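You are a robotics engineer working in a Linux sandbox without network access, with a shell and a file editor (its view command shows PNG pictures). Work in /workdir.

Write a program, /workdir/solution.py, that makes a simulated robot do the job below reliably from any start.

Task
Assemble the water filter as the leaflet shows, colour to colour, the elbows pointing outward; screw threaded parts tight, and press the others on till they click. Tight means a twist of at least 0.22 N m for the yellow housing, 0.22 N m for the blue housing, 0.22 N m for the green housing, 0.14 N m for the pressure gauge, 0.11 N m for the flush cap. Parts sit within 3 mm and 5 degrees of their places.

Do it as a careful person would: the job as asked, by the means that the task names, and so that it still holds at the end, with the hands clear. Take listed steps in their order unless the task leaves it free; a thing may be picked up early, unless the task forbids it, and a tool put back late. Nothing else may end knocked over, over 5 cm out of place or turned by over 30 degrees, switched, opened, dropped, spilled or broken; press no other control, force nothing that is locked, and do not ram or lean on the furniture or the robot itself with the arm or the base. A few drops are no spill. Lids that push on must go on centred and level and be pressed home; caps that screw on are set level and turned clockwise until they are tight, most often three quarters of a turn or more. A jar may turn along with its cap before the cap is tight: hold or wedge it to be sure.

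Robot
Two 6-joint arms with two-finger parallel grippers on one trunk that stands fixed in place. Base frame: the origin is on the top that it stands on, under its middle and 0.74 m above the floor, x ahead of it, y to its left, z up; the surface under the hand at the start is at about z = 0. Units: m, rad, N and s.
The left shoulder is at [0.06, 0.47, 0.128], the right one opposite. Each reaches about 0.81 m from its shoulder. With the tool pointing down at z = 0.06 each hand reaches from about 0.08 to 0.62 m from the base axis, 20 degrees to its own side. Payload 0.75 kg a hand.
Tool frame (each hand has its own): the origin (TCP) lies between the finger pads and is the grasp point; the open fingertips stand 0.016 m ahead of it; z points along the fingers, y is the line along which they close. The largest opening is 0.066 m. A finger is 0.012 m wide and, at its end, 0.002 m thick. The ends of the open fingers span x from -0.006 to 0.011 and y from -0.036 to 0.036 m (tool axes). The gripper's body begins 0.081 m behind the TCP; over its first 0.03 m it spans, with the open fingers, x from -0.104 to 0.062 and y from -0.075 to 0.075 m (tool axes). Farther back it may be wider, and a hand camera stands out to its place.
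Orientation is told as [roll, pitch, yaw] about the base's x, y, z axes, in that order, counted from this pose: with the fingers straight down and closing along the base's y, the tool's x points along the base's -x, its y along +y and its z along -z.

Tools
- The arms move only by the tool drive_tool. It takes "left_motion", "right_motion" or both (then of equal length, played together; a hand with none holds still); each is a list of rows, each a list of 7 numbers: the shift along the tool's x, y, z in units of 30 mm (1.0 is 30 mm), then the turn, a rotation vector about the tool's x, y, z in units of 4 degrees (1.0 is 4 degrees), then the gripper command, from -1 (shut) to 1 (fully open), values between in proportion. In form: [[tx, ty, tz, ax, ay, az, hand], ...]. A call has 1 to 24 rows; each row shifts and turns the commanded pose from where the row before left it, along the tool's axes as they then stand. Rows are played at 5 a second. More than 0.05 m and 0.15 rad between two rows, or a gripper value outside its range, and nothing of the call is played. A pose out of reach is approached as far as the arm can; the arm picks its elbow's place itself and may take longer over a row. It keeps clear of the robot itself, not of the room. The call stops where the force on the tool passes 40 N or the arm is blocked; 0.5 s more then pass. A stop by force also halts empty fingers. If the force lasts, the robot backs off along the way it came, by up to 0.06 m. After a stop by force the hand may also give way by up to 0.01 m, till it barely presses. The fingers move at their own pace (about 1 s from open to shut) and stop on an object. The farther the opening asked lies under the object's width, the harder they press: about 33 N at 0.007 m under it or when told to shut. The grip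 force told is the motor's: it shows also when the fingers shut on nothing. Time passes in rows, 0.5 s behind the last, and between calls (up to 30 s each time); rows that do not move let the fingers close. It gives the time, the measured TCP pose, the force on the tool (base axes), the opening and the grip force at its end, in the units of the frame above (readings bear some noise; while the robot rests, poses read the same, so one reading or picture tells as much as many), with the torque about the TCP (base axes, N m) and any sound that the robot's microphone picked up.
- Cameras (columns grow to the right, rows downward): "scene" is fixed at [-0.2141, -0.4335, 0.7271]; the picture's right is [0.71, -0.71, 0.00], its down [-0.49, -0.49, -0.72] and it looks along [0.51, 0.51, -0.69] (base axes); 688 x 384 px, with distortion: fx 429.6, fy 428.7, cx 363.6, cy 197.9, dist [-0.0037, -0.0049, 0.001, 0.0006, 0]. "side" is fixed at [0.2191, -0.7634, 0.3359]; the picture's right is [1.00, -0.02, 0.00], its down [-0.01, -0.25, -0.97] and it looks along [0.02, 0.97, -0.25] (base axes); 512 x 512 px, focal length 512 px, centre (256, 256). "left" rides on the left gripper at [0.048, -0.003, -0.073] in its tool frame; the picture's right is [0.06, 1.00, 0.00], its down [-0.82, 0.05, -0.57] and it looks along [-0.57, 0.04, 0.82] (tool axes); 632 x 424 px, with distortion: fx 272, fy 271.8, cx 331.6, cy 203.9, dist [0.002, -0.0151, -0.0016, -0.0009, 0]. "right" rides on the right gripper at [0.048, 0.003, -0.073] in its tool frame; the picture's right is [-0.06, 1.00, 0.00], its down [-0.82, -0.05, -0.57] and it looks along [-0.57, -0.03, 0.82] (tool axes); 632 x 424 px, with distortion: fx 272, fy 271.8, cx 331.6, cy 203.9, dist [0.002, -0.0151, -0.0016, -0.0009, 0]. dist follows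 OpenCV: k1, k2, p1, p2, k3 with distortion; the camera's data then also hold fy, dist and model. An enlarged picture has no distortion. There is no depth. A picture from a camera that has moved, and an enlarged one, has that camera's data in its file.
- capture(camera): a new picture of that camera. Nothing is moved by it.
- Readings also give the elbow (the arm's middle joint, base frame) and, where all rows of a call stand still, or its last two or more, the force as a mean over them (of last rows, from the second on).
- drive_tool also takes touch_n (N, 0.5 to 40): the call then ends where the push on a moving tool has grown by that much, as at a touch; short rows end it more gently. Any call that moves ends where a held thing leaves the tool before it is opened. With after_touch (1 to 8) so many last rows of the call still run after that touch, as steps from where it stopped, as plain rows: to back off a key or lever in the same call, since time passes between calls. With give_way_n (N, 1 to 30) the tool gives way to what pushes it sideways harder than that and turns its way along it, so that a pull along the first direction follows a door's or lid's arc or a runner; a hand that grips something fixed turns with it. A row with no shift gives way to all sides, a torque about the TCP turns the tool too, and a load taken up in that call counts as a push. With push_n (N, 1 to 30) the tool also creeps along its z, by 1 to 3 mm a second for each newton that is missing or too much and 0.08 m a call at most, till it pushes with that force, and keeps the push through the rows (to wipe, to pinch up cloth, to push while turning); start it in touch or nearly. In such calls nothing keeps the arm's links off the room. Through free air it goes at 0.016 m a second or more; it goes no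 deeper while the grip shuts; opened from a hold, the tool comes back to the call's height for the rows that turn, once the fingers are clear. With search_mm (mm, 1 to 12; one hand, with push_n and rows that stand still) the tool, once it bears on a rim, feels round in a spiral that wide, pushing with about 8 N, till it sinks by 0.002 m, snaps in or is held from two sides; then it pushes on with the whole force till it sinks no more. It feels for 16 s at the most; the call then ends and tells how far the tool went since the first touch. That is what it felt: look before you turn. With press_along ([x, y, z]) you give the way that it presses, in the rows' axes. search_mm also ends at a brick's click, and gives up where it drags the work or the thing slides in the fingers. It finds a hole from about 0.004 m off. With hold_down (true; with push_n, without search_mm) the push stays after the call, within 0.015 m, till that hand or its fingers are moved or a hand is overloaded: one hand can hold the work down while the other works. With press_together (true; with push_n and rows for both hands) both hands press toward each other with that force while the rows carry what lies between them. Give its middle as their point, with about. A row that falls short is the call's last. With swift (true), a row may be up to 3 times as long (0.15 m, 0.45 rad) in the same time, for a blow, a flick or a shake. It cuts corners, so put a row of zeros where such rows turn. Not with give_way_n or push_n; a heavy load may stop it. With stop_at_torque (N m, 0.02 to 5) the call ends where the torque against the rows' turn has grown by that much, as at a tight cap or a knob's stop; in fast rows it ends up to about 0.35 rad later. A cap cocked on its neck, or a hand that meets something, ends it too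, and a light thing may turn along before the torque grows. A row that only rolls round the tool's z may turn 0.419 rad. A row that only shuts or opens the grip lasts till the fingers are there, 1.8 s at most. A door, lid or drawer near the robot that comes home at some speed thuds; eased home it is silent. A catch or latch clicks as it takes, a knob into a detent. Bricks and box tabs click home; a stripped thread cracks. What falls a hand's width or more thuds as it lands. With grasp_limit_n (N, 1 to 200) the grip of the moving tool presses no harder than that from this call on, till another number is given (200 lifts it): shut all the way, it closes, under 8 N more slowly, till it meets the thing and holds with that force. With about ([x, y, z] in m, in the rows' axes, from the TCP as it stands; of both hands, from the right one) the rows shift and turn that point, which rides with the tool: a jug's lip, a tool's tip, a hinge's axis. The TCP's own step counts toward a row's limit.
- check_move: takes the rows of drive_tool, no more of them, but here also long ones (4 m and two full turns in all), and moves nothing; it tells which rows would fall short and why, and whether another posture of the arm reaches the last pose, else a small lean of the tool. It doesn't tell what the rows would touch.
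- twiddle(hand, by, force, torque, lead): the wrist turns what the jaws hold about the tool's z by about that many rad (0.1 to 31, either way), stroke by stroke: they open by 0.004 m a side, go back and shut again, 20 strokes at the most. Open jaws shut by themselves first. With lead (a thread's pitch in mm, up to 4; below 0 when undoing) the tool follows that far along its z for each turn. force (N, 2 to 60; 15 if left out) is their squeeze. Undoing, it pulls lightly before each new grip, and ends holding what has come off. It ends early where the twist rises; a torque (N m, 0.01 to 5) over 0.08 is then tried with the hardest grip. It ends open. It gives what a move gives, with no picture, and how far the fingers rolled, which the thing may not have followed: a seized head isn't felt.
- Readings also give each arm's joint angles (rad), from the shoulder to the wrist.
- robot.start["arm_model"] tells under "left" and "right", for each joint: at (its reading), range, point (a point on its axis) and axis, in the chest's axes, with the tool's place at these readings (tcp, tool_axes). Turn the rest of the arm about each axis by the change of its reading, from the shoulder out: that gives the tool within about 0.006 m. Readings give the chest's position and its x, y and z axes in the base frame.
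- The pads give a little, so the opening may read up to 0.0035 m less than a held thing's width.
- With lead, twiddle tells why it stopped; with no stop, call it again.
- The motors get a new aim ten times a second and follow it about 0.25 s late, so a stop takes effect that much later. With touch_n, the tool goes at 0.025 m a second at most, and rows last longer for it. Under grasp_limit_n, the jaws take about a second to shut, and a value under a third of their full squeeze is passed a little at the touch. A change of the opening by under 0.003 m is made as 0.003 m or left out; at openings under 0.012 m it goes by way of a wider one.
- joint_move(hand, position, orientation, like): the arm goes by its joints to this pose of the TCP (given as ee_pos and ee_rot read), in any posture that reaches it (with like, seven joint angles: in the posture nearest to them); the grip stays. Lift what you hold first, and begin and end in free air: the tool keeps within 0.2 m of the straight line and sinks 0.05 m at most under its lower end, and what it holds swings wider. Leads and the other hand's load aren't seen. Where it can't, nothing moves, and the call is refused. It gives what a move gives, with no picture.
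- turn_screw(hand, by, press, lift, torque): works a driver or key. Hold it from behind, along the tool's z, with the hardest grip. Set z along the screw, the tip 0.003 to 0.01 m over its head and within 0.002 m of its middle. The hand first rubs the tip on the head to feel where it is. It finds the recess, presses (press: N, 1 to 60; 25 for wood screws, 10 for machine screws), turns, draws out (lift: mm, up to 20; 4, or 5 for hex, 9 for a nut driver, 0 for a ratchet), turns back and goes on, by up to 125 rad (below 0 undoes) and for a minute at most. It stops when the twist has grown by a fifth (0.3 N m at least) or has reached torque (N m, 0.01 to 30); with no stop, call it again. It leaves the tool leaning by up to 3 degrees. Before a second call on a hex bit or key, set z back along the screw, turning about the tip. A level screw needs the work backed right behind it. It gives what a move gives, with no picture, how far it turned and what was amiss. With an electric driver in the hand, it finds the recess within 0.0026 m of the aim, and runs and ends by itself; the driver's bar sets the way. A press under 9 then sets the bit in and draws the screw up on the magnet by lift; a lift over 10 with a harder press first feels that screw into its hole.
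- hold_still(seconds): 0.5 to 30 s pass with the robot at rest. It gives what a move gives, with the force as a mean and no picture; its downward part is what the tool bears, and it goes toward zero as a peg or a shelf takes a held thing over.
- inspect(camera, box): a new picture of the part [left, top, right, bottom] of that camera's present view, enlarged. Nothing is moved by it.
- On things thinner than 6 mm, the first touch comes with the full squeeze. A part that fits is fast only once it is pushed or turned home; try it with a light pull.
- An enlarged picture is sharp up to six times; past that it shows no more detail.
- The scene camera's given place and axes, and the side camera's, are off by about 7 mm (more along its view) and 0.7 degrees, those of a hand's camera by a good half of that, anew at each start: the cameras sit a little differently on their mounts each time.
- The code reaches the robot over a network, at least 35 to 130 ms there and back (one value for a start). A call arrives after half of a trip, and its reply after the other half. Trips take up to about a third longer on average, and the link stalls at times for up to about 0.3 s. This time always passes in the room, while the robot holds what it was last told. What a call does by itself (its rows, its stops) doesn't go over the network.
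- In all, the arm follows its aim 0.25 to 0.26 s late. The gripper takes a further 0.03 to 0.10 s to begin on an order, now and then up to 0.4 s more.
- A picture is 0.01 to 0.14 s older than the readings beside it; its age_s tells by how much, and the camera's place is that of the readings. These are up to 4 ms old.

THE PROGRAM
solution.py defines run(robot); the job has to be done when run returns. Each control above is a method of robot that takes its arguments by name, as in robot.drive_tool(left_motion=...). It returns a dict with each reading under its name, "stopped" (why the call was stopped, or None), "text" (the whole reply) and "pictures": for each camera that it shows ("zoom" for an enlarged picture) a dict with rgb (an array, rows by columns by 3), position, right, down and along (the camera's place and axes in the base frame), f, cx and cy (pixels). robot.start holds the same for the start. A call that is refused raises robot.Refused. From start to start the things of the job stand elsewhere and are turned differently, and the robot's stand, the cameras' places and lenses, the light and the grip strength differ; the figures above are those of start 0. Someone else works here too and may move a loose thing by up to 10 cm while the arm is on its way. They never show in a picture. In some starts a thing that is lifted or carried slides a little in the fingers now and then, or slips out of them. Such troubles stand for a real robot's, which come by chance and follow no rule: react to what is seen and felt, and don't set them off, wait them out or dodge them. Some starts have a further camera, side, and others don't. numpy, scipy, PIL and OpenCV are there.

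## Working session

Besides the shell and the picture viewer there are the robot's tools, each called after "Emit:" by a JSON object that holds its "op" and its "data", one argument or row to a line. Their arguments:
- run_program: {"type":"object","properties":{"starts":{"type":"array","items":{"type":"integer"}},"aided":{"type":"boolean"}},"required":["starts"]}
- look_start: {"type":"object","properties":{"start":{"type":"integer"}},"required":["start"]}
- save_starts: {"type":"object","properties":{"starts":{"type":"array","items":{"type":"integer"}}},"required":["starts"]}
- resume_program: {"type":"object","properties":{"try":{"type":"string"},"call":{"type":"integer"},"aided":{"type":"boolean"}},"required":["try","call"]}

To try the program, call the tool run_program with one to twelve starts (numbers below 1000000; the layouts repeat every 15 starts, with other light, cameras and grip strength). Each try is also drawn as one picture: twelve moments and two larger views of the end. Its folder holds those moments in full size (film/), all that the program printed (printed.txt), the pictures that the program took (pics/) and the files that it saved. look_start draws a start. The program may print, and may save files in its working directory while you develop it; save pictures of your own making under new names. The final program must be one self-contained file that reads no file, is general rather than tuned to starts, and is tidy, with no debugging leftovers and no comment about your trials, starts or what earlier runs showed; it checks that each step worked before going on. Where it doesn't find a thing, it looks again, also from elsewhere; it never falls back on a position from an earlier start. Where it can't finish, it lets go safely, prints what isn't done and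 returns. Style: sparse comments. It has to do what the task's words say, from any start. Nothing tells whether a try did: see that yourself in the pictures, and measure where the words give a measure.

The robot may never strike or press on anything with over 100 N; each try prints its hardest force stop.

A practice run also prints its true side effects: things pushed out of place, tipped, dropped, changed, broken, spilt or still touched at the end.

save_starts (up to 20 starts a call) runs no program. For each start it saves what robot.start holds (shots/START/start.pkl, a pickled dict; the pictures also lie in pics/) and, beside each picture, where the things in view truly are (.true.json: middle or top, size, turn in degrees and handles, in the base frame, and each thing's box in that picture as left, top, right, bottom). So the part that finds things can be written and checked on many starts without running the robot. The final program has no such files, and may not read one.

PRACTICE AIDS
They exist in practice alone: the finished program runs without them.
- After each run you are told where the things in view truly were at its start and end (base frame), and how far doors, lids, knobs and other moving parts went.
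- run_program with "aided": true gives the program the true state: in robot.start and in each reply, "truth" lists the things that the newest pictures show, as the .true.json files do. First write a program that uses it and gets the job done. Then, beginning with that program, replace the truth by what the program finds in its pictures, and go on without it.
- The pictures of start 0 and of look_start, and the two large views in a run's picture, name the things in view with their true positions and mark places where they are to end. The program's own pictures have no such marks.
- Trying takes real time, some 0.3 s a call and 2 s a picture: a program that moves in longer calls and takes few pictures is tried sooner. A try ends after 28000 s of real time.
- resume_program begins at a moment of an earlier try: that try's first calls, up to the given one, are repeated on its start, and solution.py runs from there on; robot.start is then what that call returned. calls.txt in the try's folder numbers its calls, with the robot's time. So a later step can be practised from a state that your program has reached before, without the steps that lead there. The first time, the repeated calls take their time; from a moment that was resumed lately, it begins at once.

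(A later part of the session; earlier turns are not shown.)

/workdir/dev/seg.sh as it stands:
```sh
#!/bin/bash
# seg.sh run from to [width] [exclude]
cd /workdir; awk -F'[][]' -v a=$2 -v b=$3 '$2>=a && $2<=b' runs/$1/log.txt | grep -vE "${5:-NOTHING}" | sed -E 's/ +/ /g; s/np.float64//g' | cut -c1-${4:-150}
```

```bash
cd /workdir && cat src/60_bench.py src/70_plan.py
```

```text
class Bench:
    """What is known of the work place, and the looking that keeps it so."""
    SIGHT = unit(np.array([0, -0.3, 1]))
    BEARINGS = [(0, 0.2, 0.26), (1.3, 0.1, 0.2), (0.6, 0.55, 0.18), (0, 0, 0.17), (-0.6, 0.55, 0.18), (-1.3, 0.1, 0.2), (-0.5, -0.2, 0.24)]
    SIGHTS = [(0.12, 0.12, 0, 0), (0.3, 0.2, 0, -0.2), (0.36, 0.02, 0, 0.1), (0.5, 0.14, 0, 0.1), (0.6, 0.05, 0.5, 0.5), (0.48, 0.36, 0, 0),
              (0.36, 0.3, 1.2, 0), (0.26, 0.38, 0, -0.2), (0.12, 0.3, 0, -0.2), (0.2, 0.25, -1.2, 0)]
    SURROUNDINGS = [solid(Pose(Y * y), (-1, -0.2, 0), (1, 0.2, 0.2)) for y in (-0.77, 0.82)]

    def __init__(self, robot, names):
        self.robot = robot
        self.arms = [Arm(robot, side) for side in SIDES]
        for arm, partner in zip(self.arms, self.arms[::-1]):
            arm.partner = partner
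        self.calibration = Calibration(self.arms)
        self.parts, self.leaflet, self.rack = [Part(name) for name in names], None, None
        self.rounds, self.surveyed, self.mishaps = -1, False, []

    @property
    def manifold(self):
        return self.calibration.manifold

    def body(self):
        """The mast and the arms' feet, with most of the margin that the robot keeps to them."""
        feet = [post(Pose(arm.chain.shoulder * [1, 1, 0]), radius, 0, top) for arm in self.arms for radius, top in ((0.098, 0.078), (0.058, 0.135))]
        return [post(Pose(X * 0.012, turn(-Y * 0.3)), 0.02, 0, 0.8), post(Pose(), 0.04, 0, 0.07), *feet]

    def deck(self):
        return solid(self.manifold, (-0.098, -0.152, 0), (0.046, 0.152, DECK))

    def shelf(self):
        return solid(self.rack, (-0.135, -0.026, 0), (0.135, 0.026, RACK))

    def space(self, without=(), more=()):
        floors = [solid(Pose(), (-1, -1, -0.1), (1, 1, 0))]
        others = [*self.body(), *more]
        if not self.surveyed:
            others.append(solid(Pose(), (-1, -1, 0), (1, 1, 0.135)))
        if self.manifold:
            floors.append(self.deck())
            floors += [post(self.manifold @ Pose((*place, DECK)), 0.022, 0, NECK) for place in NECKS.values()]
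            floors += [post(self.manifold @ Pose((*place, DECK)), 0.004, 0, 0.013) for place in PORTS.values()]
        if self.rack:
            floors.append(self.shelf())
        if self.leaflet:
            others.append(solid(self.leaflet @ Pose(R=turn(Y * np.pi / 6)), (0, -0.22, 0), (0.15, 0.22, 0.3)))
        for part in self.parts:
            if part.pose and part not in without:
                (floors if part.seat or part.shape is RING else others).extend(part.solids)
        return Space(floors, others)

    def on_rack(self, pose):
        return bool(self.rack) and pose.tilt < 0.2 and (np.abs(self.rack.inv(pose.p) - Z * RACK) < (0.14, 0.03, 0.012)).all()

    def travel(self, arm, goal, without=(), load=np.zeros((0, 3))):
        for _ in range(4):
            near = norm(goal.p - arm.tool.p) < 0.012 and norm(goal.R - arm.tool.R) < 0.1
            arm.follow(arm.line(goal) if near else self.space(without).route(arm, goal, np.r_[load, hand_points(max(arm.width, arm.opening))]))
            if norm(goal.p - arm.tool.p) < 0.004:
                return
        if norm(goal.p - arm.tool.p) > 0.008:
            arm.start_over()
            raise Unreachable('the hand does not get there')

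    def park(self, arm):
        home = Pose(arm.chain.shoulder + [0.24, 0.02 * arm.sign, 0.17], DOWN)
        if norm(home.p - arm.tool.p) > 0.03:
            self.travel(arm, home)

    def use(self, arm):
        self.park(arm.partner)

    def viewpoint(self, arm, target, yaw, lean, height):
        """A pose at about that height from which the hand's camera sees the target; yaw counts from the arm's direction."""
        R, space = tool_axes(bearing(target - arm.chain.shoulder) + yaw, lean), self.space(more=self.SURROUNDINGS)
        for raised in height + np.arange(0, 0.2, 0.02):
            sight = R @ arm.mount.R @ self.SIGHT
            camera = R @ arm.mount.p
            pose = arm.within_reach(Pose(target + sight * (raised + camera[2] - target[2]) / sight[2] - camera, R), target)
            if pose and arm.chain.stretch(arm.joints_for(pose)) > 0.11 and space.clearance(pose, hand_points(MAX_OPEN)) > 0.025:
                return pose
        raise Unreachable('no room for the camera')

    def picture(self, arm, subject=None):
        """The fingers are masked, except where they serve as the backdrop of a coloured part between them."""
        view = View(self.robot.capture(camera=arm.side)['pictures'][arm.side], arm.white)
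        view.pose = arm.tool @ arm.mount
        if not subject or subject.shape.colour in ('black', 'grey', 'plain'):
            hide_fingers(view, arm)
        return view

    def calibrate(self, arm, view, guess):
        balance_on_deck(view, guess)
        fit = Fit(view, lambda eye: DISCS, guess, [0.01] * 3 + [0.05] * 3, (10, 5, 2, 2), view.pose.p)
        if fit.count < 90 or fit.share < 0.5:
            return False
        arm.white, camera = view.white, fit.pose.inv @ view.pose
        self.calibration.add(arm, camera, fit.information)
        view.pose = self.manifold @ camera
        return True

    def look(self, arm, target, yaw, lean, height):
        """A picture of a place; None where the hand can't get in front of it."""
        try:
            self.travel(arm, self.viewpoint(arm, np.array(target), yaw * arm.sign, lean, height))
        except Unreachable:
            return None
        return self.picture(arm)

    def overviews(self):
        for name in ('scene', 'side'):
            if name in self.robot.start['pictures']:
                yield View(self.robot.capture(camera=name)['pictures'][name])
        for arm in self.arms:
            for x, y in ((0.28, 0.03), (0.16, 0.1), (0.42, 0.1), (0.3, 0.22)):
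                yield self.look(arm, (x, y * arm.sign, DECK), 0, 0, 0.27)
            self.park(arm)

    def start_up(self):
        if self.rounds >= 0:
            return
        for arm in self.arms:
            self.park(arm)
        found = next(filter(None, map(search_manifold, filter(None, self.overviews()))), None)
        if not found:
            raise Trouble('the manifold was not found')
        self.calibration.manifold = Pose(found.p * [1, 1, 0], turn(Z * bearing(found.R[:, 0])))
        for arm in self.arms:
            self.use(arm)
            known = 0
            for yaw, lean, height in self.BEARINGS * 2:
                view = known < len(self.BEARINGS) and self.look(arm, self.manifold((-0.03, 0.04 * arm.sign, DECK)), yaw, lean, height)
                guess = view and (self.manifold if known >= 2 else search_manifold(view))
                known += bool(guess) and self.calibrate(arm, view, guess)
            if known < 4:
                raise Trouble(f'the {arm.side} camera does not make out the manifold')

    def survey(self):
        """Looks over the whole table with both hands and finds the loose parts anew."""
        for arm in self.arms:
            self.park(arm)
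        self.rounds += 1
        views, self.surveyed = [], False
        for arm in self.arms:
            self.use(arm)
            arm.fix = np.zeros(6)
            for x, y, yaw, lean in self.SIGHTS:
                views.append(self.look(arm, (x, y * arm.sign, 0.03), yaw + 0.3 * np.sin(2.2 * self.rounds), lean, 0.25))
        survey = Survey([view for view in views if view])
        self.follow_manifold(survey)
        table = np.pad(~survey.footprint([*self.body(), self.deck()], 0.004)[12:-12, 12:-12], 12)
        self.find_leaflet(survey, table)
        if self.leaflet:
            table &= ~survey.footprint([solid(self.leaflet, (0, -0.215, 0), (0.3, 0.215, 0))], 0.004)
        self.find_standing(survey, table)
        self.surveyed = True
        for part, places in [(part, self.find_stray(part, survey, table)) for part in self.parts if not part.pose]:
            best = (0.33, None)
            for _, spot, rest in places:
                if best[0] < 0.65:
                    best = max(best, self.study(part, spot, rest), key=first_item)
            part.pose = best[1]

    def follow_manifold(self, survey):
        """Finds the manifold anew and, if it has moved, takes the parts on it along."""
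        def white(points):
            gaps = Space([], [self.deck(), *(post(self.manifold @ Pose((*place, 0)), 0.034, 0, DECK) for place in NECKS.values())])
            inside = gaps.gaps(self.manifold(points.reshape(-1, 3) - Z * 0.01)) < 0
            return (inside.sum(1) == 1).reshape(points.shape[:2])

        near = np.linalg.norm((survey.GRID - self.manifold.p)[..., :2], axis=-1) < 0.13
        rough = survey.matches('plain', [DECK], white, 0.19, bearing(self.manifold.R[:, 0]) + np.arange(-0.8, 0.81, 0.04), near)[0][1]
        trials = [[Fit(view, lambda eye: DISCS, guess, [0.006, 0.006, 1e-4, 1e-4, 1e-4, 0.04]) for view in survey.views]
                  for guess in (self.manifold, rough.moved(Z * self.manifold.p[2]))]
        fits = [fit for fit in max(trials, key=lambda fits: sum(fit.count for fit in fits)) if fit.count > 60 and fit.share > 0.3]
        shift = np.median([fit.pose.minus(self.manifold) for fit in fits], 0) if len(fits) > 2 else np.zeros(6)
        log('manifold', shift * 1000, len(fits), rough.minus(self.manifold) * 1000)
        if norm(shift[:2]) + 0.12 * abs(shift[5]) > 0.0025:
            moved = self.manifold.nudged(shift) @ self.manifold.inv
            self.calibration.manifold = moved @ self.manifold
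            for part in self.parts:
                if part.seat or part.threaded:
                    part.pose = moved @ part.pose

    def find_leaflet(self, survey, table):
        if not self.leaflet:
            score, foot = survey.matches('plain', [0.002], lambda points: (np.abs(points - X * 0.03) < (0.03, 0.21, 1)).all(-1), 0.23,
                                         np.arange(-0.6, 0.61, 0.03), table & (survey.GRID[..., 0] > self.manifold.p[0]))[0]
            log('leaflet', score, foot.p, bearing(foot.R[:, 0]))
            self.leaflet = foot if score > 0.25 else None

    def find_standing(self, survey, table):
        """Finds the parts as they were laid out; later on, forgets those that have left their places."""
        cells = table.copy()
        for part in self.parts:
            if part.seat or self.rounds and not part.pose:
                continue
            shape, known = part.shape, part.pose
            near = np.linalg.norm((survey.GRID - known.p)[..., :2], axis=-1) < 0.007 if known else cells
            score, pose, _ = survey.places(shape, Pose(), part.floor if known else RACK * (shape is RING), near)[0]
            log('found', part.name, score, pose.p * 1000)
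            part.pose = known or pose if score > (0.27 if shape is RING else 0.45) and (known or pose).tilt < 0.1 else None
            part.threaded &= bool(part.pose)
            if part.pose:
                cells &= ~survey.footprint(part.solids, 0.004)
        rings = np.array([part.pose.p for part in self.parts if part.shape is RING and part.pose and not part.seat])
        if not self.rounds and len(rings) > 1:
            middle = rings.mean(0)
            self.rack = Pose(middle * [1, 1, 0], turn(Z * bearing(np.linalg.svd(rings - middle)[2][0])))

    def find_stray(self, part, survey, table):
        """A part's likeliest places, in any posture, on the table, the rack, the manifold and the housings; it is put at the first."""
        shape = part.shape
        others = [other for other in self.parts if other.pose and (not other.seat or other.shape.colour == shape.colour and other.shape.height >= shape.height)]
        free = ~survey.footprint([box for other in others if shape is not RING or other.shape.colour == 'black' for box in other.solids], 0.002)
        free &= ~survey.footprint(self.body(), 0.003 + shape.radius)
        tops = [self.deck(), *([self.shelf()] if self.rack else []), *(p.solids[0] for p in self.parts if p.seat and p.shape.height > 0.12)]
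        built = [box for other in self.parts if other.seat and other.shape is not RING for box in other.solids]
        floors = [(0, table)]
        for frame, half, radius in tops:
            floor = frame.p[2] + half[2]
            taken = survey.footprint([box for box in built if box[0].p[2] > floor], 0.6 * shape.radius)
            floors.append((floor, survey.footprint([(frame, half, radius)]) & ~taken))
        floors += [(RACK, table)] * (shape is RING)
        found = [place for floor, cells in floors for rest in shape.rests for place in survey.places(shape, rest, floor, cells & free)]
        places = []
        for score, spot, rest in sorted(found, key=first_item, reverse=True):
            if score > (0.22 if shape is RING else 0.3) and all(norm(other.p - spot.p) > 0.02 for _, other, _ in places):
                log('stray', part.name, score, spot.p * 1000)
                places.append((score, spot, rest))
                part.pose = part.pose or spot @ rest
        return places[:7]

    def study(self, part, spot, likely):
        """Makes out from close by how a part rests at a spot; gives how well that fits, and the pose."""
        shape, arm = part.shape, min(self.arms, key=lambda arm: norm(arm.chain.shoulder - spot.p))
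        part.pose = spot @ likely
        self.use(arm)
        sights = ((0, 0.5), (1.4, 0.45), (2.4, 0.2), (0, -0.2), (-1.4, 0.45))
        views = [view for view in (self.look(arm, part.middle, yaw, lean, spot.p[2] + 0.07 + shape.height / 2) for yaw, lean in sights) if view]
        if len(views) < 2:
            return 0, None
        spread = [0.005, 0.005, 0.005, 0.2, 0.2, 1e-4] if shape is RING else [0.005, 0.005, 0.001, 1e-4, 1e-4, 0.25]
        trials = []
        for _ in range(2):
            guesses = [spot @ Pose(R=turn(Z * yaw)) @ rest for rest in shape.rests for yaw in shape.turns(rest, np.pi / 6)]
            trials += [[Fit(view, shape, guess, spread, (10, 5, 2), guess(shape.middle)) for view in views] for guess in guesses]
            fits = sorted(max(trials, key=lambda fits: sum(fit.count * fit.share for fit in fits)), key=lambda fit: -fit.count * fit.share)
            spot = spot.moved((fits[0].pose(shape.middle) - spot.p) * [1, 1, 0])
        log('study', [(f.count, round(f.share, 2)) for f in fits], fits and fits[0].pose(shape.middle) * 1000, fits and np.degrees(fits[0].pose.tilt), tr(part.name))
        dump('study%d' % SPY.n, views)
        witness = fits[len(fits) // 2 if shape is RING else 1]
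        return witness.share * (witness.count >= 25), fits[0].pose


class Seat:
    """Where a part ends. entry: how far above that its foot meets the pin; passing: what it has to get over first."""

    def __init__(self, label, name, place, entry, height=0.0, yaw=0.0, twist=0.0, passing=0.0, base=None):
        self.label, self.name, self.entry, self.twist, self.base = label, name, entry, twist, base
        self.local, self.passing = Pose((*place, DECK + height), turn(Z * yaw)), max(passing, entry)
        self.part = None


def leaflet_steps():
    housings = [Seat(c + ' housing', c + ' housing', p, 0.008, 0.004, twist=0.22, passing=0.096) for c, p in NECKS.items()]
    return [*(Seat(f'seal ring on the {c} neck', 'seal ring', p, 0.012) for c, p in NECKS.items()),
            *(Seat(c + ' cartridge', c + ' cartridge', p, 0.018) for c, p in NECKS.items()),
            *housings,
            *(Seat('vent cap on the ' + h.name, 'vent cap', h.local.p[:2], 0.01, 0.12, base=h) for h in housings),
            Seat('flush cap', 'flush cap', PORTS['grey'], 0.012, twist=0.11),
            Seat('pressure gauge', 'pressure gauge', PORTS['white'], 0.012, twist=0.14),
            Seat('tap grip', 'tap grip', PORTS['black'], 0.013),
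            Seat('orange elbow', 'orange elbow', PORTS['orange'], 0.013, yaw=np.pi / 2),
            Seat('teal elbow', 'teal elbow', PORTS['teal'], 0.013, yaw=-np.pi / 2)]


class Leg:
    """One carry: the arm, its pose in the part's frame, and the part's pose at the end. width: across it, if not the usual."""

    def __init__(self, arm, hand, target, lean=0.0, final=False, width=0.0):
        self.arm, self.hand, self.target, self.lean, self.final, self.width = arm, hand, target, lean, final, width


class Planner:
    """Chooses arm, grip and turn for a part, by way of a free spot on the table where one carry won't do."""
    LEANS = (0, 0.15, 0.3, 0.45, 0.6)
    YAWS = np.arange(24) * np.pi / 12

    def __init__(self, bench, part):
        self.bench, self.part, self.shape, self.space = bench, part, part.shape, bench.space([part])
        self.points, self.body, self.allowed = hand_points(self.shape.opening), Space([], bench.body()), {}
        self.least_gap = 0.002

    def cost(self, arm, tool, rise=0.03, points=None):
        q, points = arm.joints_for(tool), self.points if points is None else points
        if min(arm.chain.slack(q), arm.chain.slack(arm.joints_for(tool.moved(Z * rise)))) < 0:
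            return np.inf
        forearm = np.linspace(*arm.chain.links(q + arm.offsets)[2][2:4], 8)
        gap = min(self.space.gaps(forearm).min() - 0.035, *(self.space.clearance(tool.moved(Z * up), points) for up in (0, 0.025, 0.06)))
        if gap < self.least_gap:
            return np.inf
        margin = self.body.clearance(tool, points)
        if margin < 0.028:
            if q.tobytes() not in self.allowed:
                self.allowed[q.tobytes()] = arm.allows(tool)
            if not self.allowed[q.tobytes()]:
                return np.inf
        mishaps = sum(other is arm and norm(pose.p - tool.p) < 0.07 and norm(pose.R - tool.R) < 0.4 for other, pose in self.bench.mishaps)
        return 3 * mishaps + (max(0, 0.018 - gap) / 0.008) ** 2 + (max(0, 0.028 - margin) / 0.005) ** 2 + 0.1 * q[5] ** 2 + 0.6 * q[3] ** 2

    def grips(self, final):
        """Each way to hold the part: its offset, and the turns about the part that come to the same grip."""
        if self.shape is RING:
            return [(aside, self.YAWS) for aside in (0.0255, -0.0255)]
        if self.shape.period > np.pi:
            return [(0, [middle + off]) for middle in (np.pi, 0)[:2 - final] for off in (0, 0.3, -0.3)]
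        return [(0, [0, np.pi] if self.shape.period else self.YAWS)]

    def best_turn(self, arm, pose, yaws, lean, aside):
        if self.shape is RING and self.bench.on_rack(pose):
            yaws = bearing(self.bench.rack.R[:, 1]) - bearing(pose.R[:, 0]) + np.array([0, np.pi])
        return min((self.cost(arm, pose @ self.shape.hand(yaw, lean, aside)), yaw) for yaw in yaws)

    def stroke(self, arm, pose, lean):
        """The first yaw and the length of the longest clockwise turn that the hand can make on the part."""
        first = bearing(pose.p - arm.chain.shoulder) - bearing(pose.R[:, 0])
        best, run = (0, 0), 0
        for yaw in first + np.arange(-2.7, 2.71, 0.1):
            run = run + 1 if self.cost(arm, pose @ self.shape.hand(yaw, lean), 0.015) < 2.5 + 0.1 * (yaw - first) ** 2 else 0
            best = max(best, ((run - 1) * 0.1, yaw))
        return best[1], best[0]

    def leg(self, arm, lean, pose, target, aside, yaws, end):
        cost, yaw = self.best_turn(arm, pose, yaws, lean, aside)
        return cost, Leg(arm, self.shape.hand(yaw, lean, aside), target @ Pose(R=turn(Z * (end - yaw))), lean, True)

    def endings(self, seat):
        """Each way to hold the part at its seat, with its cost."""
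        target = self.bench.manifold @ seat.local
        for arm in self.bench.arms:
            for lean in self.LEANS:
                for aside, yaws in self.grips(True):
                    if seat.twist:
                        yaw, length = self.stroke(arm, target, lean)
                        cost = 3 / length ** 2 if length > 0.7 else np.inf
                    else:
                        cost, yaw = self.best_turn(arm, target.moved(Z * seat.entry * (self.shape is RING)), yaws, lean, aside)
                    if cost < np.inf:
                        yield cost + (lean / self.shape.ease) ** 2, arm, lean, target, aside, yaws, yaw

    def last_leg(self, endings, pose):
        best = (np.inf, None)
        for cost, arm, lean, *rest in endings:
            if cost < best[0]:
                more, leg = self.leg(arm, lean, pose, *rest)
                best = min(best, (cost + more, leg), key=first_item)
        return best

    def spots(self, arms):
        """Free places on the table, those that the arms reach best first."""
        grid = lattice(np.arange(0.1, 0.53, 0.02), np.arange(-0.36, 0.37, 0.02), [0.01])
        room = self.space.gaps(grid)[:, 1:].min(1) - max(self.shape.span, self.shape.height / 2 * self.part.fallen)
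        far = sum(np.maximum(np.linalg.norm((grid - arm.chain.shoulder)[:, :2], axis=1) - 0.47, 0) for arm in arms)
        cost = far / 0.05 + np.maximum(0.065 - room, 0) / 0.015 + 2 * np.linalg.norm(grid - self.part.pose.p, axis=1)
        found = []
        for spot in grid[room > 0.025][np.argsort(cost[room > 0.025])] * [1, 1, 0]:
            if len(found) < 5 and all(norm(spot - other) > 0.05 for other in found):
                found.append(spot)
        return found

    def level_grips(self, pose, leans, every=False):
        """Grips that close level across the part, as (cost, leg, the axis to tip it about); every: also those that can't tip it."""
        shape = self.shape
        holds, yaws = [shape.hold], self.YAWS[::2] if abs(pose.R[2, 2]) > 0.86 else [bearing(-pose.R[:, 2])]
        if every and shape.height > 0.05:
            holds.extend(np.arange(0.02, shape.height - 0.01, 0.022))
        elif every and abs(pose.R[2, 2]) < 0.2:
            yaws.append(yaws[0] + np.pi / 2)
        for yaw in yaws:
            hinge = np.cross(Z, heading(yaw))
            for hold in holds:
                across = (pose(shape.hull) - pose(Z * hold)) @ hinge
                pad, width = pose(Z * hold) + hinge * (across.min() + across.max()) / 2, np.ptp(across) + 0.001
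                points = hand_points(snug(width))
                for lean, R in [(lean, R) for lean in leans for R in (tool_axes(yaw, lean), tool_axes(yaw + np.pi, -lean))]:
                    tool = Pose(pad, R) @ Pose(-PAD)
                    tool = tool.moved(Z * max(0, self.part.floor + 0.0015 - tool(points[-8:])[:, 2].min()))
                    for arm in self.bench.arms:
                        cost = self.cost(arm, tool, points=points) + every * (4 * lean ** 2 + 30 * abs(hold - shape.height / 2))
                        yield cost, Leg(arm, pose.inv @ tool, None, width=width), hinge

    def resting_places(self, arm, hand, R):
        """Where the part can be put down with such axes, turned any way about the upright, with the costs."""
        rest = Pose(R=R) if R[2, 2] > 0.999 else self.shape.resting(R)
        for spot in self.spots([arm]):
            for yaw in self.YAWS:
                target = Pose(spot, turn(Z * yaw)) @ rest
                yield self.cost(arm, target @ hand), target

    def righting(self):
        """Tips a fallen part toward upright in the fingers, or first lays it where that can be done."""
        pose, best = self.part.pose, (np.inf, None)
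        angle = np.pi / 2 if pose.tilt > 2.6 else pose.tilt
        leans = angle / 2 + np.array([0, -0.13, 0.13])
        for cost, leg, hinge in sorted(self.level_grips(pose, leans), key=first_item)[:8]:
            if cost < best[0]:
                more, leg.target = min(self.resting_places(leg.arm, leg.hand, turn(hinge * angle) @ pose.R), key=first_item, default=(np.inf, None))
                best = min(best, (cost + more, leg), key=first_item)
        log('   tipping', best[0])
        if best[0] > 9:
            for cost, leg, _ in sorted(self.level_grips(pose, (0, 0.3, -0.3, 0.6, -0.6), True), key=first_item)[:3]:
                for more, target in sorted(self.resting_places(leg.arm, leg.hand, pose.R), key=first_item)[:50]:
                    if 4 + cost + more < best[0]:
                        after = min(grip[0] for grip in self.level_grips(target, leans[:1]))
                        best = min(best, (4 + cost + more + after, Leg(leg.arm, leg.hand, target, width=leg.width)), key=first_item)
        return best

    def freeing(self):
        """Takes a standing part out of a tight place by any grip at all."""
        cost, leg, _ = min(self.level_grips(self.part.pose, (*self.LEANS, 0.8), True), key=first_item)
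        more, leg.target = min(self.resting_places(leg.arm, leg.hand, self.part.pose.R), key=first_item, default=(np.inf, None))
        return cost + more, leg

    def toward(self, seat):
        endings = sorted(self.endings(seat), key=first_item)
        if not endings:
            return np.inf, None
        if self.part.threaded:
            cost, arm, lean, target, _, _, yaw = endings[0]
            self.part.pose = Pose(self.part.pose.p, target.R)
            return cost, Leg(arm, self.shape.hand(yaw, lean), target, lean, True)
        best = self.last_leg(endings, self.part.pose)
        log('   direct', best[0], [(round(e[0], 2), e[1].side, e[2]) for e in endings[:4]])
        if best[0] > endings[0][0] + 2:
            starts = [(self.best_turn(arm, self.part.pose, yaws, lean, aside), arm, lean, aside, yaws)
                      for arm in self.bench.arms for lean in (*self.LEANS, -0.4) for aside, yaws in self.grips(False)]
            starts = sorted(((cost + 4 * lean ** 2, yaw, arm, lean, *rest) for (cost, yaw), arm, lean, *rest in starts), key=first_item)
            for spot in self.spots([starts[0][2], endings[0][1]]):
                for pose in (Pose(spot, turn(Z * yaw)) for yaw in (self.YAWS[::3] if self.shape.period else [0])):
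                    after = 2 + self.last_leg(endings[:6], pose)[0]
                    for cost, yaw, arm, lean, aside, yaws in starts:
                        if after + cost < best[0]:
                            more, end = self.best_turn(arm, pose, yaws, lean, aside)
                            leg = Leg(arm, self.shape.hand(yaw, lean, aside), pose @ Pose(R=turn(Z * (end - yaw))))
                            best = min(best, (after + cost + more, leg), key=first_item)
        return best if best[0] < np.inf else self.freeing()

    def plan(self, seat):
        """The next carry. Where no grip is clear, the hand may brush the part's neighbours."""
        for self.least_gap in (0.002, -0.005):
            cost, leg = self.righting() if self.part.fallen else self.toward(seat)
            if cost < np.inf:
                log('   plan', cost, self.least_gap * 1000, leg.arm.side, leg.lean, leg.width * 1000, leg.target.p * 1000, np.degrees(leg.target.tilt))
                return leg
        raise Trouble('no hand gets a grip on it')
```

```bash
cd /workdir && cat src/40_parts.py src/90_run.py; dev/seg.sh 079_start41 318 336 200; echo ------; dev/seg.sh 079_start44 268 284 200
```

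```text
class Lathe:
    """A turned piece: (radius, height) corners in mm from foot to top, each with the colour of the face after it.

    flank: how far from its axis the eye has to be, per height, to make out its edges.
    """

    def __init__(self, corners, pose=Pose(), flank=0.0):
        self.flank = flank
        self.corners = np.array([c[:2] for c in corners]) / 1000
        self.colours, self.pose = [c[2] for c in corners], pose
        self.faces = unit(np.diff(self.corners, axis=0))
        self.normals = self.faces[:, ::-1] * [1, -1]

    def contains(self, points):
        local = self.pose.inv(points)
        radius, inside = np.hypot(local[..., 0], local[..., 1]), np.zeros(points.shape[:-1], bool)
        for (r0, z0), (r1, z1) in zip(self.corners, self.corners[1:]):
            if z1 > z0:
                inside |= (local[..., 2] > z0) & (local[..., 2] <= z1) & (radius < r0 + (r1 - r0) * (local[..., 2] - z0) / (z1 - z0) - 3e-4)
        return inside & (local[..., 2] > self.corners[0, 1] + 3e-4) & (local[..., 2] < self.corners[-1, 1] - 3e-4)

    def edges(self, eye):
        eye, R = self.pose.inv(eye), self.pose.R.T
        usable = [c is not None and np.hypot(*eye[:2]) >= self.flank * abs(eye[2]) for c in self.colours]
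        for i, (r, z) in enumerate(self.corners[1:-1]):
            count = int(np.clip(r * 6000, 28, 72))
            out = heading(np.arange(count) * 2 * np.pi / count)
            points = r * out + Z * z
            normals = [n[0] * out + n[1] * Z for n in self.normals[i:i + 2]]
            seen = [((eye - points) * n).sum(1) > 0 for n in normals]
            convex = self.faces[i + 1] @ self.normals[i] < -0.1
            for k in (0, 1):
                if usable[i + k]:
                    face = self.faces[i + k] * (1 - 2 * k)
                    other = self.colours[i + 1 - k]
                    rim = seen[k] & (~seen[1 - k] & convex | seen[1 - k] & (other != self.colours[i + k]) & (k == 0 or not usable[i]))
                    yield self.pose(points[rim]), np.cross(Z, out[rim]) @ R, (face[0] * out[rim] + face[1] * Z) @ R, self.colours[i + k]
        for i, (nr, nz) in enumerate(self.normals):
            (r, z), length = self.corners[i], norm(self.corners[i + 1] - self.corners[i])
            cosine = (nr * r + nz * (z - eye[2])) / (nr * np.hypot(*eye[:2]) + 1e-12)
            if usable[i] and abs(cosine) < 1 and length > 0.0035:
                for out in heading(bearing(eye) + np.arccos(cosine) * np.array([1, -1])):
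                    face = self.faces[i, 0] * out + self.faces[i, 1] * Z
                    points = r * out + Z * z + np.arange(0.001, length - 0.0005, 0.0015)[:, None] * face
                    yield self.pose(points), np.tile(face @ R, (len(points), 1)), np.tile((nr * out + nz * Z) @ R, (len(points), 1)), self.colours[i]


class Washer:
    def __init__(self, inner, outer, thickness, colour):
        self.radii, self.thickness, self.colour = (inner, outer), thickness, colour

    def contains(self, points):
        radius = np.hypot(points[..., 0], points[..., 1])
        return (radius > self.radii[0] + 3e-4) & (radius < self.radii[1] - 3e-4) & (np.abs(points[..., 2] - 0.002) < 0.001)

    def edges(self, eye):
        out = heading(np.arange(72) * np.pi / 36)
        core, along = np.mean(self.radii) * out + Z * 0.002, np.cross(Z, out)
        for side in (1, -1):
            outward = side * unit(np.cross(along, eye - core))
            wide = np.sign((outward * out).sum(1))[:, None] * out * np.diff(self.radii)
            yield core + (wide + np.sign(outward[:, 2:]) * Z * self.thickness) / 2, along, outward, self.colour


class Block:
    """A box with rounded edges."""

    def __init__(self, centre, half, rounding, colour):
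        self.centre, self.half, self.rounding, self.colour = np.array(centre), np.array(half), rounding, colour

    def contains(self, points):
        return np.linalg.norm(np.maximum(np.abs(points - self.centre) - self.half + self.rounding, 0), axis=-1) < self.rounding - 3e-4

    def edges(self, eye):
        core, axes = self.half - self.rounding, np.eye(3)
        for i in range(3):
            for a, b in ((a * axes[i - 1], b * axes[i - 2]) for a in (1, -1) for b in (1, -1)):
                corner = self.centre + (a + b) * core
                outward = unit(np.cross(axes[i], eye - corner))
                outward *= np.sign(outward @ (a + b))
                if min(outward @ a, outward @ b) > 0:
                    points = corner + self.rounding * outward + np.arange(-core[i], core[i], 0.0012)[:, None] * axes[i]
                    yield points, np.tile(axes[i], (len(points), 1)), np.tile(outward, (len(points), 1)), self.colour


class Shape:
    """A part's looks and how it is held. Its origin is the middle of its foot; a spout or blade lies along x.

    level: the height of its most telling cross-section. sway: how far it may swing between the pads. ease: how far
    the hand may lean with it. falls: each way it can lie, as its tilt and the side that it tilts to, in degrees.
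    rough: the depth of its flutes.
    """

    def __init__(self, pieces, colour, radius, height, level, hold, width=None, boxes=None, period=0, sway=0.06, ease=0.35, falls=(), rough=0.0):
        self.pieces, self.colour, self.radius, self.height, self.level, self.hold = pieces, colour, radius, height, level, hold
        self.width, self.period, self.sway, self.ease, self.rough = width or 2 * radius, period, sway, ease, rough
        self.opening = min(MAX_OPEN, self.width + 0.02)
        self.boxes = boxes or [((0, 0, 0), (0, 0, height), radius)]
        self.skin = np.concatenate([circles(swell, np.linspace(low[2], high[2], 2 + int((high[2] - low[2]) / 0.025))) + (x, 0, 0)
                                    for low, high, swell in self.boxes for x in {low[0], high[0]}])
        self.span, self.middle = np.hypot(*self.skin[:, :2].T).max(), Z * height / 2
        across = np.arange(-self.span, self.span, 0.001)
        cloud = lattice(across, across, np.arange(0.0005, height, 0.001))
        cloud = cloud[self.contains(cloud)]
        self.hull = cloud[ConvexHull(cloud).vertices]
        self.rests = [Pose()] + [self.resting(turn(Y * tilt) @ turn(-Z * side)) for tilt, side in np.radians(falls)]

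    def resting(self, R):
        """The pose with these axes that lies on a floor, its middle over the origin."""
        return Pose(-R @ self.middle * [1, 1, 0] + Z * (0.0005 - (self.hull @ R[2]).min()), R)

    def turns(self, rest, step):
        """The turns about the upright that make a resting part look different."""
        return np.arange(0, (2 * np.pi if np.sin(rest.tilt) > 0.1 else self.period or step) - 1e-6, step)

    def contains(self, points):
        return np.any([piece.contains(points) for piece in self.pieces], axis=0)

    def __call__(self, eye):
        outline = Outline(self.rough)
        for piece in self.pieces:
            for points, along, outward, colour in piece.edges(eye):
                if len(points):
                    ray = points[:, None] + np.r_[1:12, 12:110:4][:, None] / 1000 * unit(eye - points)[:, None]
                    outline.add(points, along, outward, colour, keep=~self.contains(ray).any(1))
        return outline

    def hand(self, yaw, lean, aside=0.0):
        """The tool's pose, in the part's frame, for a grip."""
        return Pose(Z * self.hold + heading(yaw) * 0.003 * (lean < 0), tool_axes(yaw, lean)) @ Pose(Y * aside - PAD)


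def cartridge(c):
    band = {'yellow': 'white', 'blue': 'black', 'green': None}[c]
    body = Lathe([(0, 0, c), (15.9, 0, c), (15.9, 20.5, band), (15.9, 39.7, c), (15.9, 69.8, band), (15.9, 86, c), (15.9, 95, c),
                  (12.8, 100, c), (0, 100, c)])
    return Shape([body], c, 0.016, 0.1, 0.093, 0.042, ease=0.1, falls=[(90, 0)])


def housing(c):
    cap = Lathe([(0, 99, c), (26.6, 99, c), (26.6, 111.3, c), (24.6, 115.8, c), (0, 115.8, c)])
    nipple = Lathe([(0, 116, None), (4, 116, 'white'), (4, 124.8, 'white'), (3, 125.8, 'white'), (0, 125.8, None)])
    collar = Lathe([(0, 0, None), (26.8, 0, c), (26.8, 21, None), (0, 21, None)], flank=0.8)
    boxes = [((0, 0, 0), (0, 0, 0.116), 0.027), ((0, 0, 0.116), (0, 0, 0.126), 0.004)]
    return Shape([cap, nipple, collar], c, 0.027, 0.126, 0.11, 0.107, boxes=boxes, sway=0.004, ease=0.05, falls=[(90, 0)], rough=0.0004)


def elbow(c):
    spout = Lathe([(0, 9, c), (6.4, 9, c), (6.4, 20.3, None), (5.8, 20.3, 'white'), (5.8, 23.8, 'white'), (0, 23.8, None)],
                  Pose(Z * 0.027, turn(Y * np.pi / 2)))
    body = Lathe([(0, 0, c), (11.6, 0, c), (11.6, 17, c), (10.5, 17, c), (10.5, 33.8, c), (8.4, 37, c), (0, 37, c)])
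    boxes = [((0, 0, 0), (0, 0, 0.037), 0.012), ((0.017, 0, 0.02), (0.017, 0, 0.034), 0.008)]
    return Shape([body, spout], c, 0.012, 0.037, 0.027, 0.025, 0.021, boxes, 2 * np.pi, 0.03, falls=[(95, 80), (95, -80), (180, 0)])


def knob(c, radius, bore, height, bevel, hold):
    body = Lathe([(0, 0, 'hole'), (bore, 0, c), (radius, 0, c), (radius, height - bevel, c), (radius - bevel, height, c), (0, height, c)])
    return Shape([body], c, radius / 1000, height / 1000, 0.77 * height / 1000, hold, sway=0.02, falls=[(90, 0), (180, 0)])


def gauge():
    body = Lathe([(0, 0, 'hole'), (4.8, 0, None), (12, 0, None), (12, 16.3, 'grey'), (20, 16.3, 'grey'), (20, 32, None), (18, 32, 'dial'), (0, 32, None)])
    return Shape([body], 'plain', 0.02, 0.032, 0.0315, 0.024, sway=0.02, falls=[(64, 0), (90, 0), (180, 0)])


def tap():
    hub = Lathe([(0, 0, 'black'), (11.7, 0, 'black'), (11.7, 16.2, 'black'), (0, 16.2, None)])
    blade = Block((0, 0, 0.0231), (0.0197, 0.0058, 0.0069), 0.003, 'black')
    boxes = [((0, 0, 0), (0, 0, 0.017), 0.012), ((-0.015, 0, 0.017), (0.015, 0, 0.03), 0.006)]
    return Shape([hub, blade], 'black', 0.012, 0.03, 0.025, 0.0275, 0.012, boxes, np.pi, 0.03, falls=[(114, 90), (90, 69), (90, -69), (63, 0), (180, 0)])


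RING = Shape([Washer(0.0221, 0.0274, 0.0031, 'black')], 'black', 0.0275, 0.004, 0.002, 0.0045, 0.005, falls=[(22, 0), (42, 0), (65, 0)])
GAUGE = gauge()
SHAPES = {'seal ring': RING, 'vent cap': knob('red', 8.7, 4, 17, 1.7, 0.0125), 'flush cap': knob('grey', 12.7, 5.1, 22, 3.2, 0.013),
          'pressure gauge': GAUGE, 'tap grip': tap(), 'orange elbow': elbow('orange'), 'teal elbow': elbow('teal')}
for _colour in NECKS:
    SHAPES[_colour + ' cartridge'], SHAPES[_colour + ' housing'] = cartridge(_colour), housing(_colour)


def snug(width):
    return min(MAX_OPEN, width + 0.013)


class Part:
    def __init__(self, name, pose=None):
        self.name, self.shape, self.pose = name, SHAPES[name], pose
        self.seat, self.threaded, self.across = None, False, 0.0

    @property
    def fallen(self):
        return self.shape is not RING and self.pose.tilt > 0.5

    @property
    def opening(self):
        return snug(self.across) if self.across else self.shape.opening

    @property
    def solids(self):
        return [solid(self.pose, *box) for box in self.shape.boxes]

    @property
    def middle(self):
        return self.pose(self.shape.middle)

    @property
    def floor(self):
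        return self.pose(self.shape.hull)[:, 2].min() - 0.0005


def finger_points(opening):
    """Corners of both fingers in the tool's frame."""
    sections = [(0.0065, 0, 0.003, TIP + 0.0005), (0.018, 0.002, 0.017, -0.014), (0.03, 0.004, 0.026, -0.046), (0.025, 0.004, 0.028, -0.075)]
    one = np.array([(s * half, opening / 2 + y, z) for half, *ys, z in sections for y in ys for s in (1, -1)])
    return one, one * [1, -1, 1]


def run(robot):
    job = Job(robot)
    try:
        job.work()
    finally:
        job.finish()
[318] tighten 0.03 0.23 30.0
[319] tighten 0.04 0.37 45.0
[320] tighten 0.06 0.46 58.03
[321] tighten 0.08 0.58 65.03
[325] seated [ 0.15 1.33 2.82 -0. -0. 0. ] 82 0.62 [([0.312, 0.133, 0.103], 157.0, 0)]
[325] END yellow housing [([0.312, 0.133, 0.103], 157.0, 0)]
[325] saved
[325] STEP blue housing
[325] direct 10.17 [(0.1, 'left', 0), (9.1, 'left', 0.15), (10.17, 'right', 0.15), (36.13, 'left', 0.3)]
[325] plan 2.11 2.0 right 0.0 0.0 [120. -60. 0.] 0.0
[328] see [ 1.48 -0.18 -0.23 0. -0. -0. ] 104 0.79
[329] lower [ -4.84 1.74 -11.87] [ 5.18 17.94 8.7 8.15 1.89 -3.19]
[330] lower [ -0.31 -2.2 -12.02] [-3.44 21.87 2.53 1.15 3.28 -8.04]
[331] TROUBLE blue housing something is in the way [([0.467, -0.15, 0.065], -63.0, 5)]
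[334] MOVED blue housing [0.463, -0.146, 0.063] 0 by 6.0 hand 443.31
------
[268] seated [ 0.01 -1.77 -2.54 0. -0. -0. ] 84 0.32 [([0.312, -0.054, 0.087], -174.0, 2)]
[268] END green cartridge [([0.312, -0.054, 0.087], -174.0, 2)]
[268] saved
[268] STEP yellow housing
[268] direct 146.18 [(0.1, 'left', 0), (9.1, 'left', 0.15), (36.1, 'left', 0.3), (81.1, 'left', 0.45)]
[272] plan 2.11 2.0 right 0.0 0.0 [100. 60. 0.] 0.0
[274] see [ 0.61 -0.59 1.22 -0. -0. -0. ] 104 0.79
[275] lower [-0.07 0.09 3.39] [ 0.16 -6.77 0.23 0.16 0.53 0. ]
[276] lower [ 0.15 -1.33 -2.83] [ 0.44 1.66 6.62 -7.04 -5.37 1.24]
[277] see [ 0.14 0.35 -1.99 0. -0. 0. ] 86 0.65
[278] lower [ -4.59 0.66 -14.59] [ 3.44 15.08 22.81 4.64 -8.83 0.83]
[279] lower [ -5.35 3.34 -13.77] [ 7.98 23.35 5.89 6.53 6.89 1.68]
[280] TROUBLE yellow housing something is in the way [([0.518, -0.236, 0.066], -120.0, 9)]
[283] MOVED yellow housing [0.513, -0.228, 0.063] 0 by 9.43 hand 412.61
```

```bash
cd /workdir && dev/seg.sh 079_start49 214 230 200; echo ------; dev/seg.sh 079_start49 376 392 200; echo -----; dev/seg.sh 079_start48 524 534 200; echo -----; dev/seg.sh 079_start51 486 495 200; echo ----; dev/seg.sh 079_start42 520 530 200
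```

```text
[218] plan 2.0 2.0 left 0.0 0.0 [120. 60. 0.] 0.0
[220] see [-0.04 0.1 -1.36 -0. -0. -0. ] 116 0.44
[221] lower [-0.31 0.66 1.18] [ -0.54 -9.58 10.68 -0.87 -10.94 -4.42]
[222] see [ 0.04 -0.2 0.08 -0.01 -0.01 -0. ] 134 0.5
[223] shut 30.0 [-0.05 0. -1.95 -0. -8.72 -0. ]
[225] in hand [-0.09 -0.12 0.33 4.11 -3.49 -0. ] 103 0.38 103 104
[226] MOVED green cartridge [0.114, 0.059, 0.052] 7 by 345.53 hand 40.1
[230] in hand [ -0.33 0.25 0.15 1.45 -18.14 0.01] 31 0.12 31 33
------
[376] lower [-1.17 -0.78 1.56] [ 3.73 -0.12 -5.27 -1.4 4.66 5.66]
[377] see [-0.44 0.16 0.48 0. 0. 0. ] 92 0.7
[378] lower [-0.79 -0.32 1.84] [ 2.7 -1.64 -4.04 -1.49 4.95 4.66]
[379] shut 52.2 [-0.22 0. -2.96 0. -2.77 -0. ]
[381] in hand [-0.04 -0.14 -0.39 0.98 0.06 0. ] 85 0.64 85 86
[385] in hand [ 0.36 -0.18 -0.83 1.31 0.13 0. ] 113 0.86 113 113
[385] fix [ 0.32 -0.42 0.1 -0.46 -0.24 -1.42] 96 1.0
[387] TROUBLE blue housing it does not go over the cartridge [([0.312, 0.041, 0.197], 151.0, 2)]
[392] in hand [-0.15 -0.09 0.36 0.66 -0. 0. ] 85 0.64 85 86
-----
[527] seated [ 0.21 -0.12 0.41 0. -0. -0. ] 70 0.97 [([0.312, 0.132, 0.165], -69.0, 0)]
[527] END vent cap on the yellow housing [([0.312, 0.132, 0.165], -69.0, 0)]
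[527] saved
[527] STEP vent cap on the blue housing
[527] direct 0.82 [((0.0), 'left', 0), ((0.2), 'left', 0.15), ((0.78), 'right', 0.3), ((0.78), 'left', 0.3)]
[527] plan 0.82 2.0 right 0.3 0.0 [310.04 40.97 156.55] 0.0
[530] MOVED vent cap [0.193, -0.259, 0.009] 2 by 49.24 hand 72.22
[531] MOVED vent cap [0.211, -0.283, 0.009] 0 by 30.0 hand 102.32
[532] see [0. 0. 0. 0. 0. 0.] 0 0.0
[532] TROUBLE vent cap on the blue housing it is not where it was [([0.15, -0.283, 0.009], -118.0, 0)]
-----
[489] seated [-0.28 0.01 -0.5 0. -0. -0. ] 66 0.92 [([0.312, 0.132, 0.165], -49.0, 0)]
[489] END vent cap on the yellow housing [([0.312, 0.132, 0.165], -49.0, 0)]
[489] saved
[489] STEP vent cap on the blue housing
[489] direct 0.82 [((0.0), 'left', 0), ((0.2), 'left', 0.15), ((0.78), 'left', 0.3), ((0.78), 'right', 0.3)]
[489] plan 0.82 2.0 right 0.3 0.0 [312.12 42.74 155.97] 0.0
[491] MOVED vent cap [0.227, -0.222, 0.009] 0 by 56.52 hand 65.26
[492] see [0. 0. 0. 0. 0. 0.] 0 0.0
[492] TROUBLE vent cap on the blue housing it is not where it was [([0.226, -0.223, 0.009], -67.0, 0)]
[493] MOVED vent cap [0.218, -0.259, 0.009] 0 by 36.88 hand 97.79
----
[520] push 14 0.0 0 [ 0.26 -0.23 -0.14] [ 2.15 1.8 21.08] [([0.312, -0.051, 0.166], -96.0, 1)]
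[521] drive_tool heard: snap
[521] push 19 0.0 0 [ 0.4 -0.17 -2.23] [ 0.32 -1.16 24.43] snap [([0.312, -0.051, 0.165], -96.0, 1)]
[525] seated [-0.07 -0.1 0.77 0. 0. -0. ] 62 0.86 [([0.312, -0.051, 0.165], -96.0, 0)]
[525] END vent cap on the green housing [([0.312, -0.051, 0.165], -96.0, 0)]
[525] saved
[525] STEP flush cap
[525] direct 2.84 [(2.82, 'left', 0.3), (2.82, 'right', 0.3), (2.82, 'left', 0.45), (2.82, 'right', 0.45)]
[525] plan 2.84 2.0 left 0.3 0.0 [244.33 -21.31 37.01] 0.0
[528] see [0. 0. 0. 0. 0. 0.] 0 0.0
[528] TROUBLE flush cap it is not where it was []
```

```bash
cd /workdir && cat dev/harness.py dev/e1.py dev/rep.sh; ls runs | tail -20; df -h /workdir | tail -1
```

```text
import pickle, io, os, sys, time as _time
LOG = open('log.txt', 'w', buffering=1)
np.set_printoptions(suppress=True, linewidth=200, precision=4)
def log(*a):
    print('[%d]' % SPY.n, *[np.round(x, 2) if isinstance(x, (np.ndarray, float)) else x for x in a], file=LOG)
class Spy:
    def __init__(s, r): s.r = r; s.n = 0; s.start = r.start; s.Refused = r.Refused; s.truth = r.start.get('truth'); s.last = r.start; s.all = []
    def watch(s, out):
        now = things(); old = s.__dict__.setdefault('old', {}); L = out if 't' in out else s.last
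        for name in {t['name'] for t in now}:
            P = [t for t in now if t['name'] == name]
            for t in P:
                c = np.array(t['centre']); d = min([norm(c - o) for o in old.get(name, [])], default=0)
                far = min(norm(c - L[k + '_ee_pos']) for k in SIDES)
                if d > 0.004 and far > (0.075 if 'housing' in name else 0.035) and (name in old): log('MOVED', name, t['centre'], t['tilt'], 'by', d * 1000, 'hand', far * 1000)
            if len(P) >= len(old.get(name, [])): old[name] = [np.array(t['centre']) for t in P]
            else: old[name] = (old[name] + [np.array(t['centre']) for t in P])[-6:]
    def __getattr__(s, k):
        f = getattr(s.r, k)
        def g(**kw):
            out = f(**kw); s.n += 1
            if out.get('truth'): s.truth = out['truth']; s.watch(out)
            if 't' in out: s.last = out
            extra = [l for l in out['text'].split('\n') if l.strip() and 'joints allow' not in l and not l.startswith(('t:', 'left_', 'right_', 'chest', 'truth', 'stops so far'))] if k not in ('capture', 'inspect', 'check_move') else []
            if extra or out.get('stopped'): log('   ', k, out.get('stopped') or '', ' | '.join(extra)[:400])
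            return out
        return g
class _P(pickle.Pickler):
    def persistent_id(s, o):
        if isinstance(o, Spy): return ('spy', 0)
        if isinstance(o, type) and globals().get(o.__name__) is o and o.__module__ == __name__: return ('cls', o.__name__)
        if isinstance(o, Shape): return ('shape', [k for k, v in SHAPES.items() if v is o][0])
class _U(pickle.Unpickler):
    def persistent_load(s, p): return SPY if p[0] == 'spy' else globals()[p[1]] if p[0] == 'cls' else SHAPES[p[1]]
def save(obj, name=None):
    with open(name or 'state_%d.pkl' % SPY.n, 'wb') as f: _P(f).dump((SPY.n, obj))
    if not name: log('saved')
def load(path, n=None):
    SPY.n, obj = _U(open('/workdir/runs/' + path, 'rb')).load(); SPY.n = n or SPY.n; return obj
def spy(robot):
    global SPY; SPY = Spy(robot); return SPY
def things():
    t = SPY.truth; return t if isinstance(t, list) else t['things']
def tpose(t):
    y = np.radians(t['yaw']) + {'orange elbow': np.pi, 'tap grip': np.pi / 2}.get(t['name'], 0)
    return Pose([*t['centre'][:2], t['foot_top_z'][0]], turn(Z * y))
def zoom(cam, P, size):
    c = SPY.cams[cam]; d = np.array(P) - c['position']; z = d @ c['along']
    u, v = c['cx'] + c['f'] * (d @ c['right']) / z, c['cy'] + c['f'] * (d @ c['down']) / z
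    H, W = c['rgb'].shape[:2]; h = size * c['f'] / z / 2; w = h * W / H
    u = np.clip(u, w, W - w); v = np.clip(v, h, H - h)
    r = SPY.inspect(camera=cam, box=[int(max(0, u - w)), int(max(0, v - h)), int(min(W, u + w)), int(min(H, v + h))]); log('zoom', cam); return r
def show(view, items, name, **extra):
    im = np.clip(view.image * 215, 0, 255).astype(np.uint8)[..., ::-1].copy()
    im[view.hidden > .5] = im[view.hidden > .5] * .7 + np.array([40, 0, 40])
    for P, col in items:
        if len(P):
            for u in np.round(view.project(np.array(P))).astype(int):
                if 0 <= u[0] < im.shape[1] and 0 <= u[1] < im.shape[0]: im[u[1], u[0]] = col
    cv2.imwrite('v%04d_%s.png' % (SPY.n, name), im)
    with open('v%04d_%s.pkl' % (SPY.n, name), 'wb') as f: pickle.dump(dict(raw=np.clip(view.raw,0,255).astype(np.uint8), white=view.white, p=view.pose.p, R=view.pose.R, hidden=view.hidden.astype(np.uint8), focal=view.focal, centre=view.centre, **extra), f)

def run(robot):
    global JOB
    JOB = Job(spy(robot)); full(JOB); JOB.finish()
#!/bin/bash
# short report of the runs whose folders start with $1
cd /workdir; for d in runs/$1*; do echo "== $d $(tail -1 $d/calls.txt)"; grep -E "TROUBLE|MOVED [^s]|EXC|DONE|thud|left the tool|Error|out of reach|crack${2:+|$2}" $d/log.txt | sed -E 's/ +/ /g' | cut -c1-${3:-170} | head -${4:-14}; done
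077_start31
077_start33
077_start36
077_start38
078_start31
078_start32
078_start36
078_start38
079_start40
079_start41
079_start42
079_start43
079_start44
079_start45
079_start46
079_start47
079_start48
079_start49
079_start50
079_start51
/dev/vda        252G   23G   60G  28% /
```

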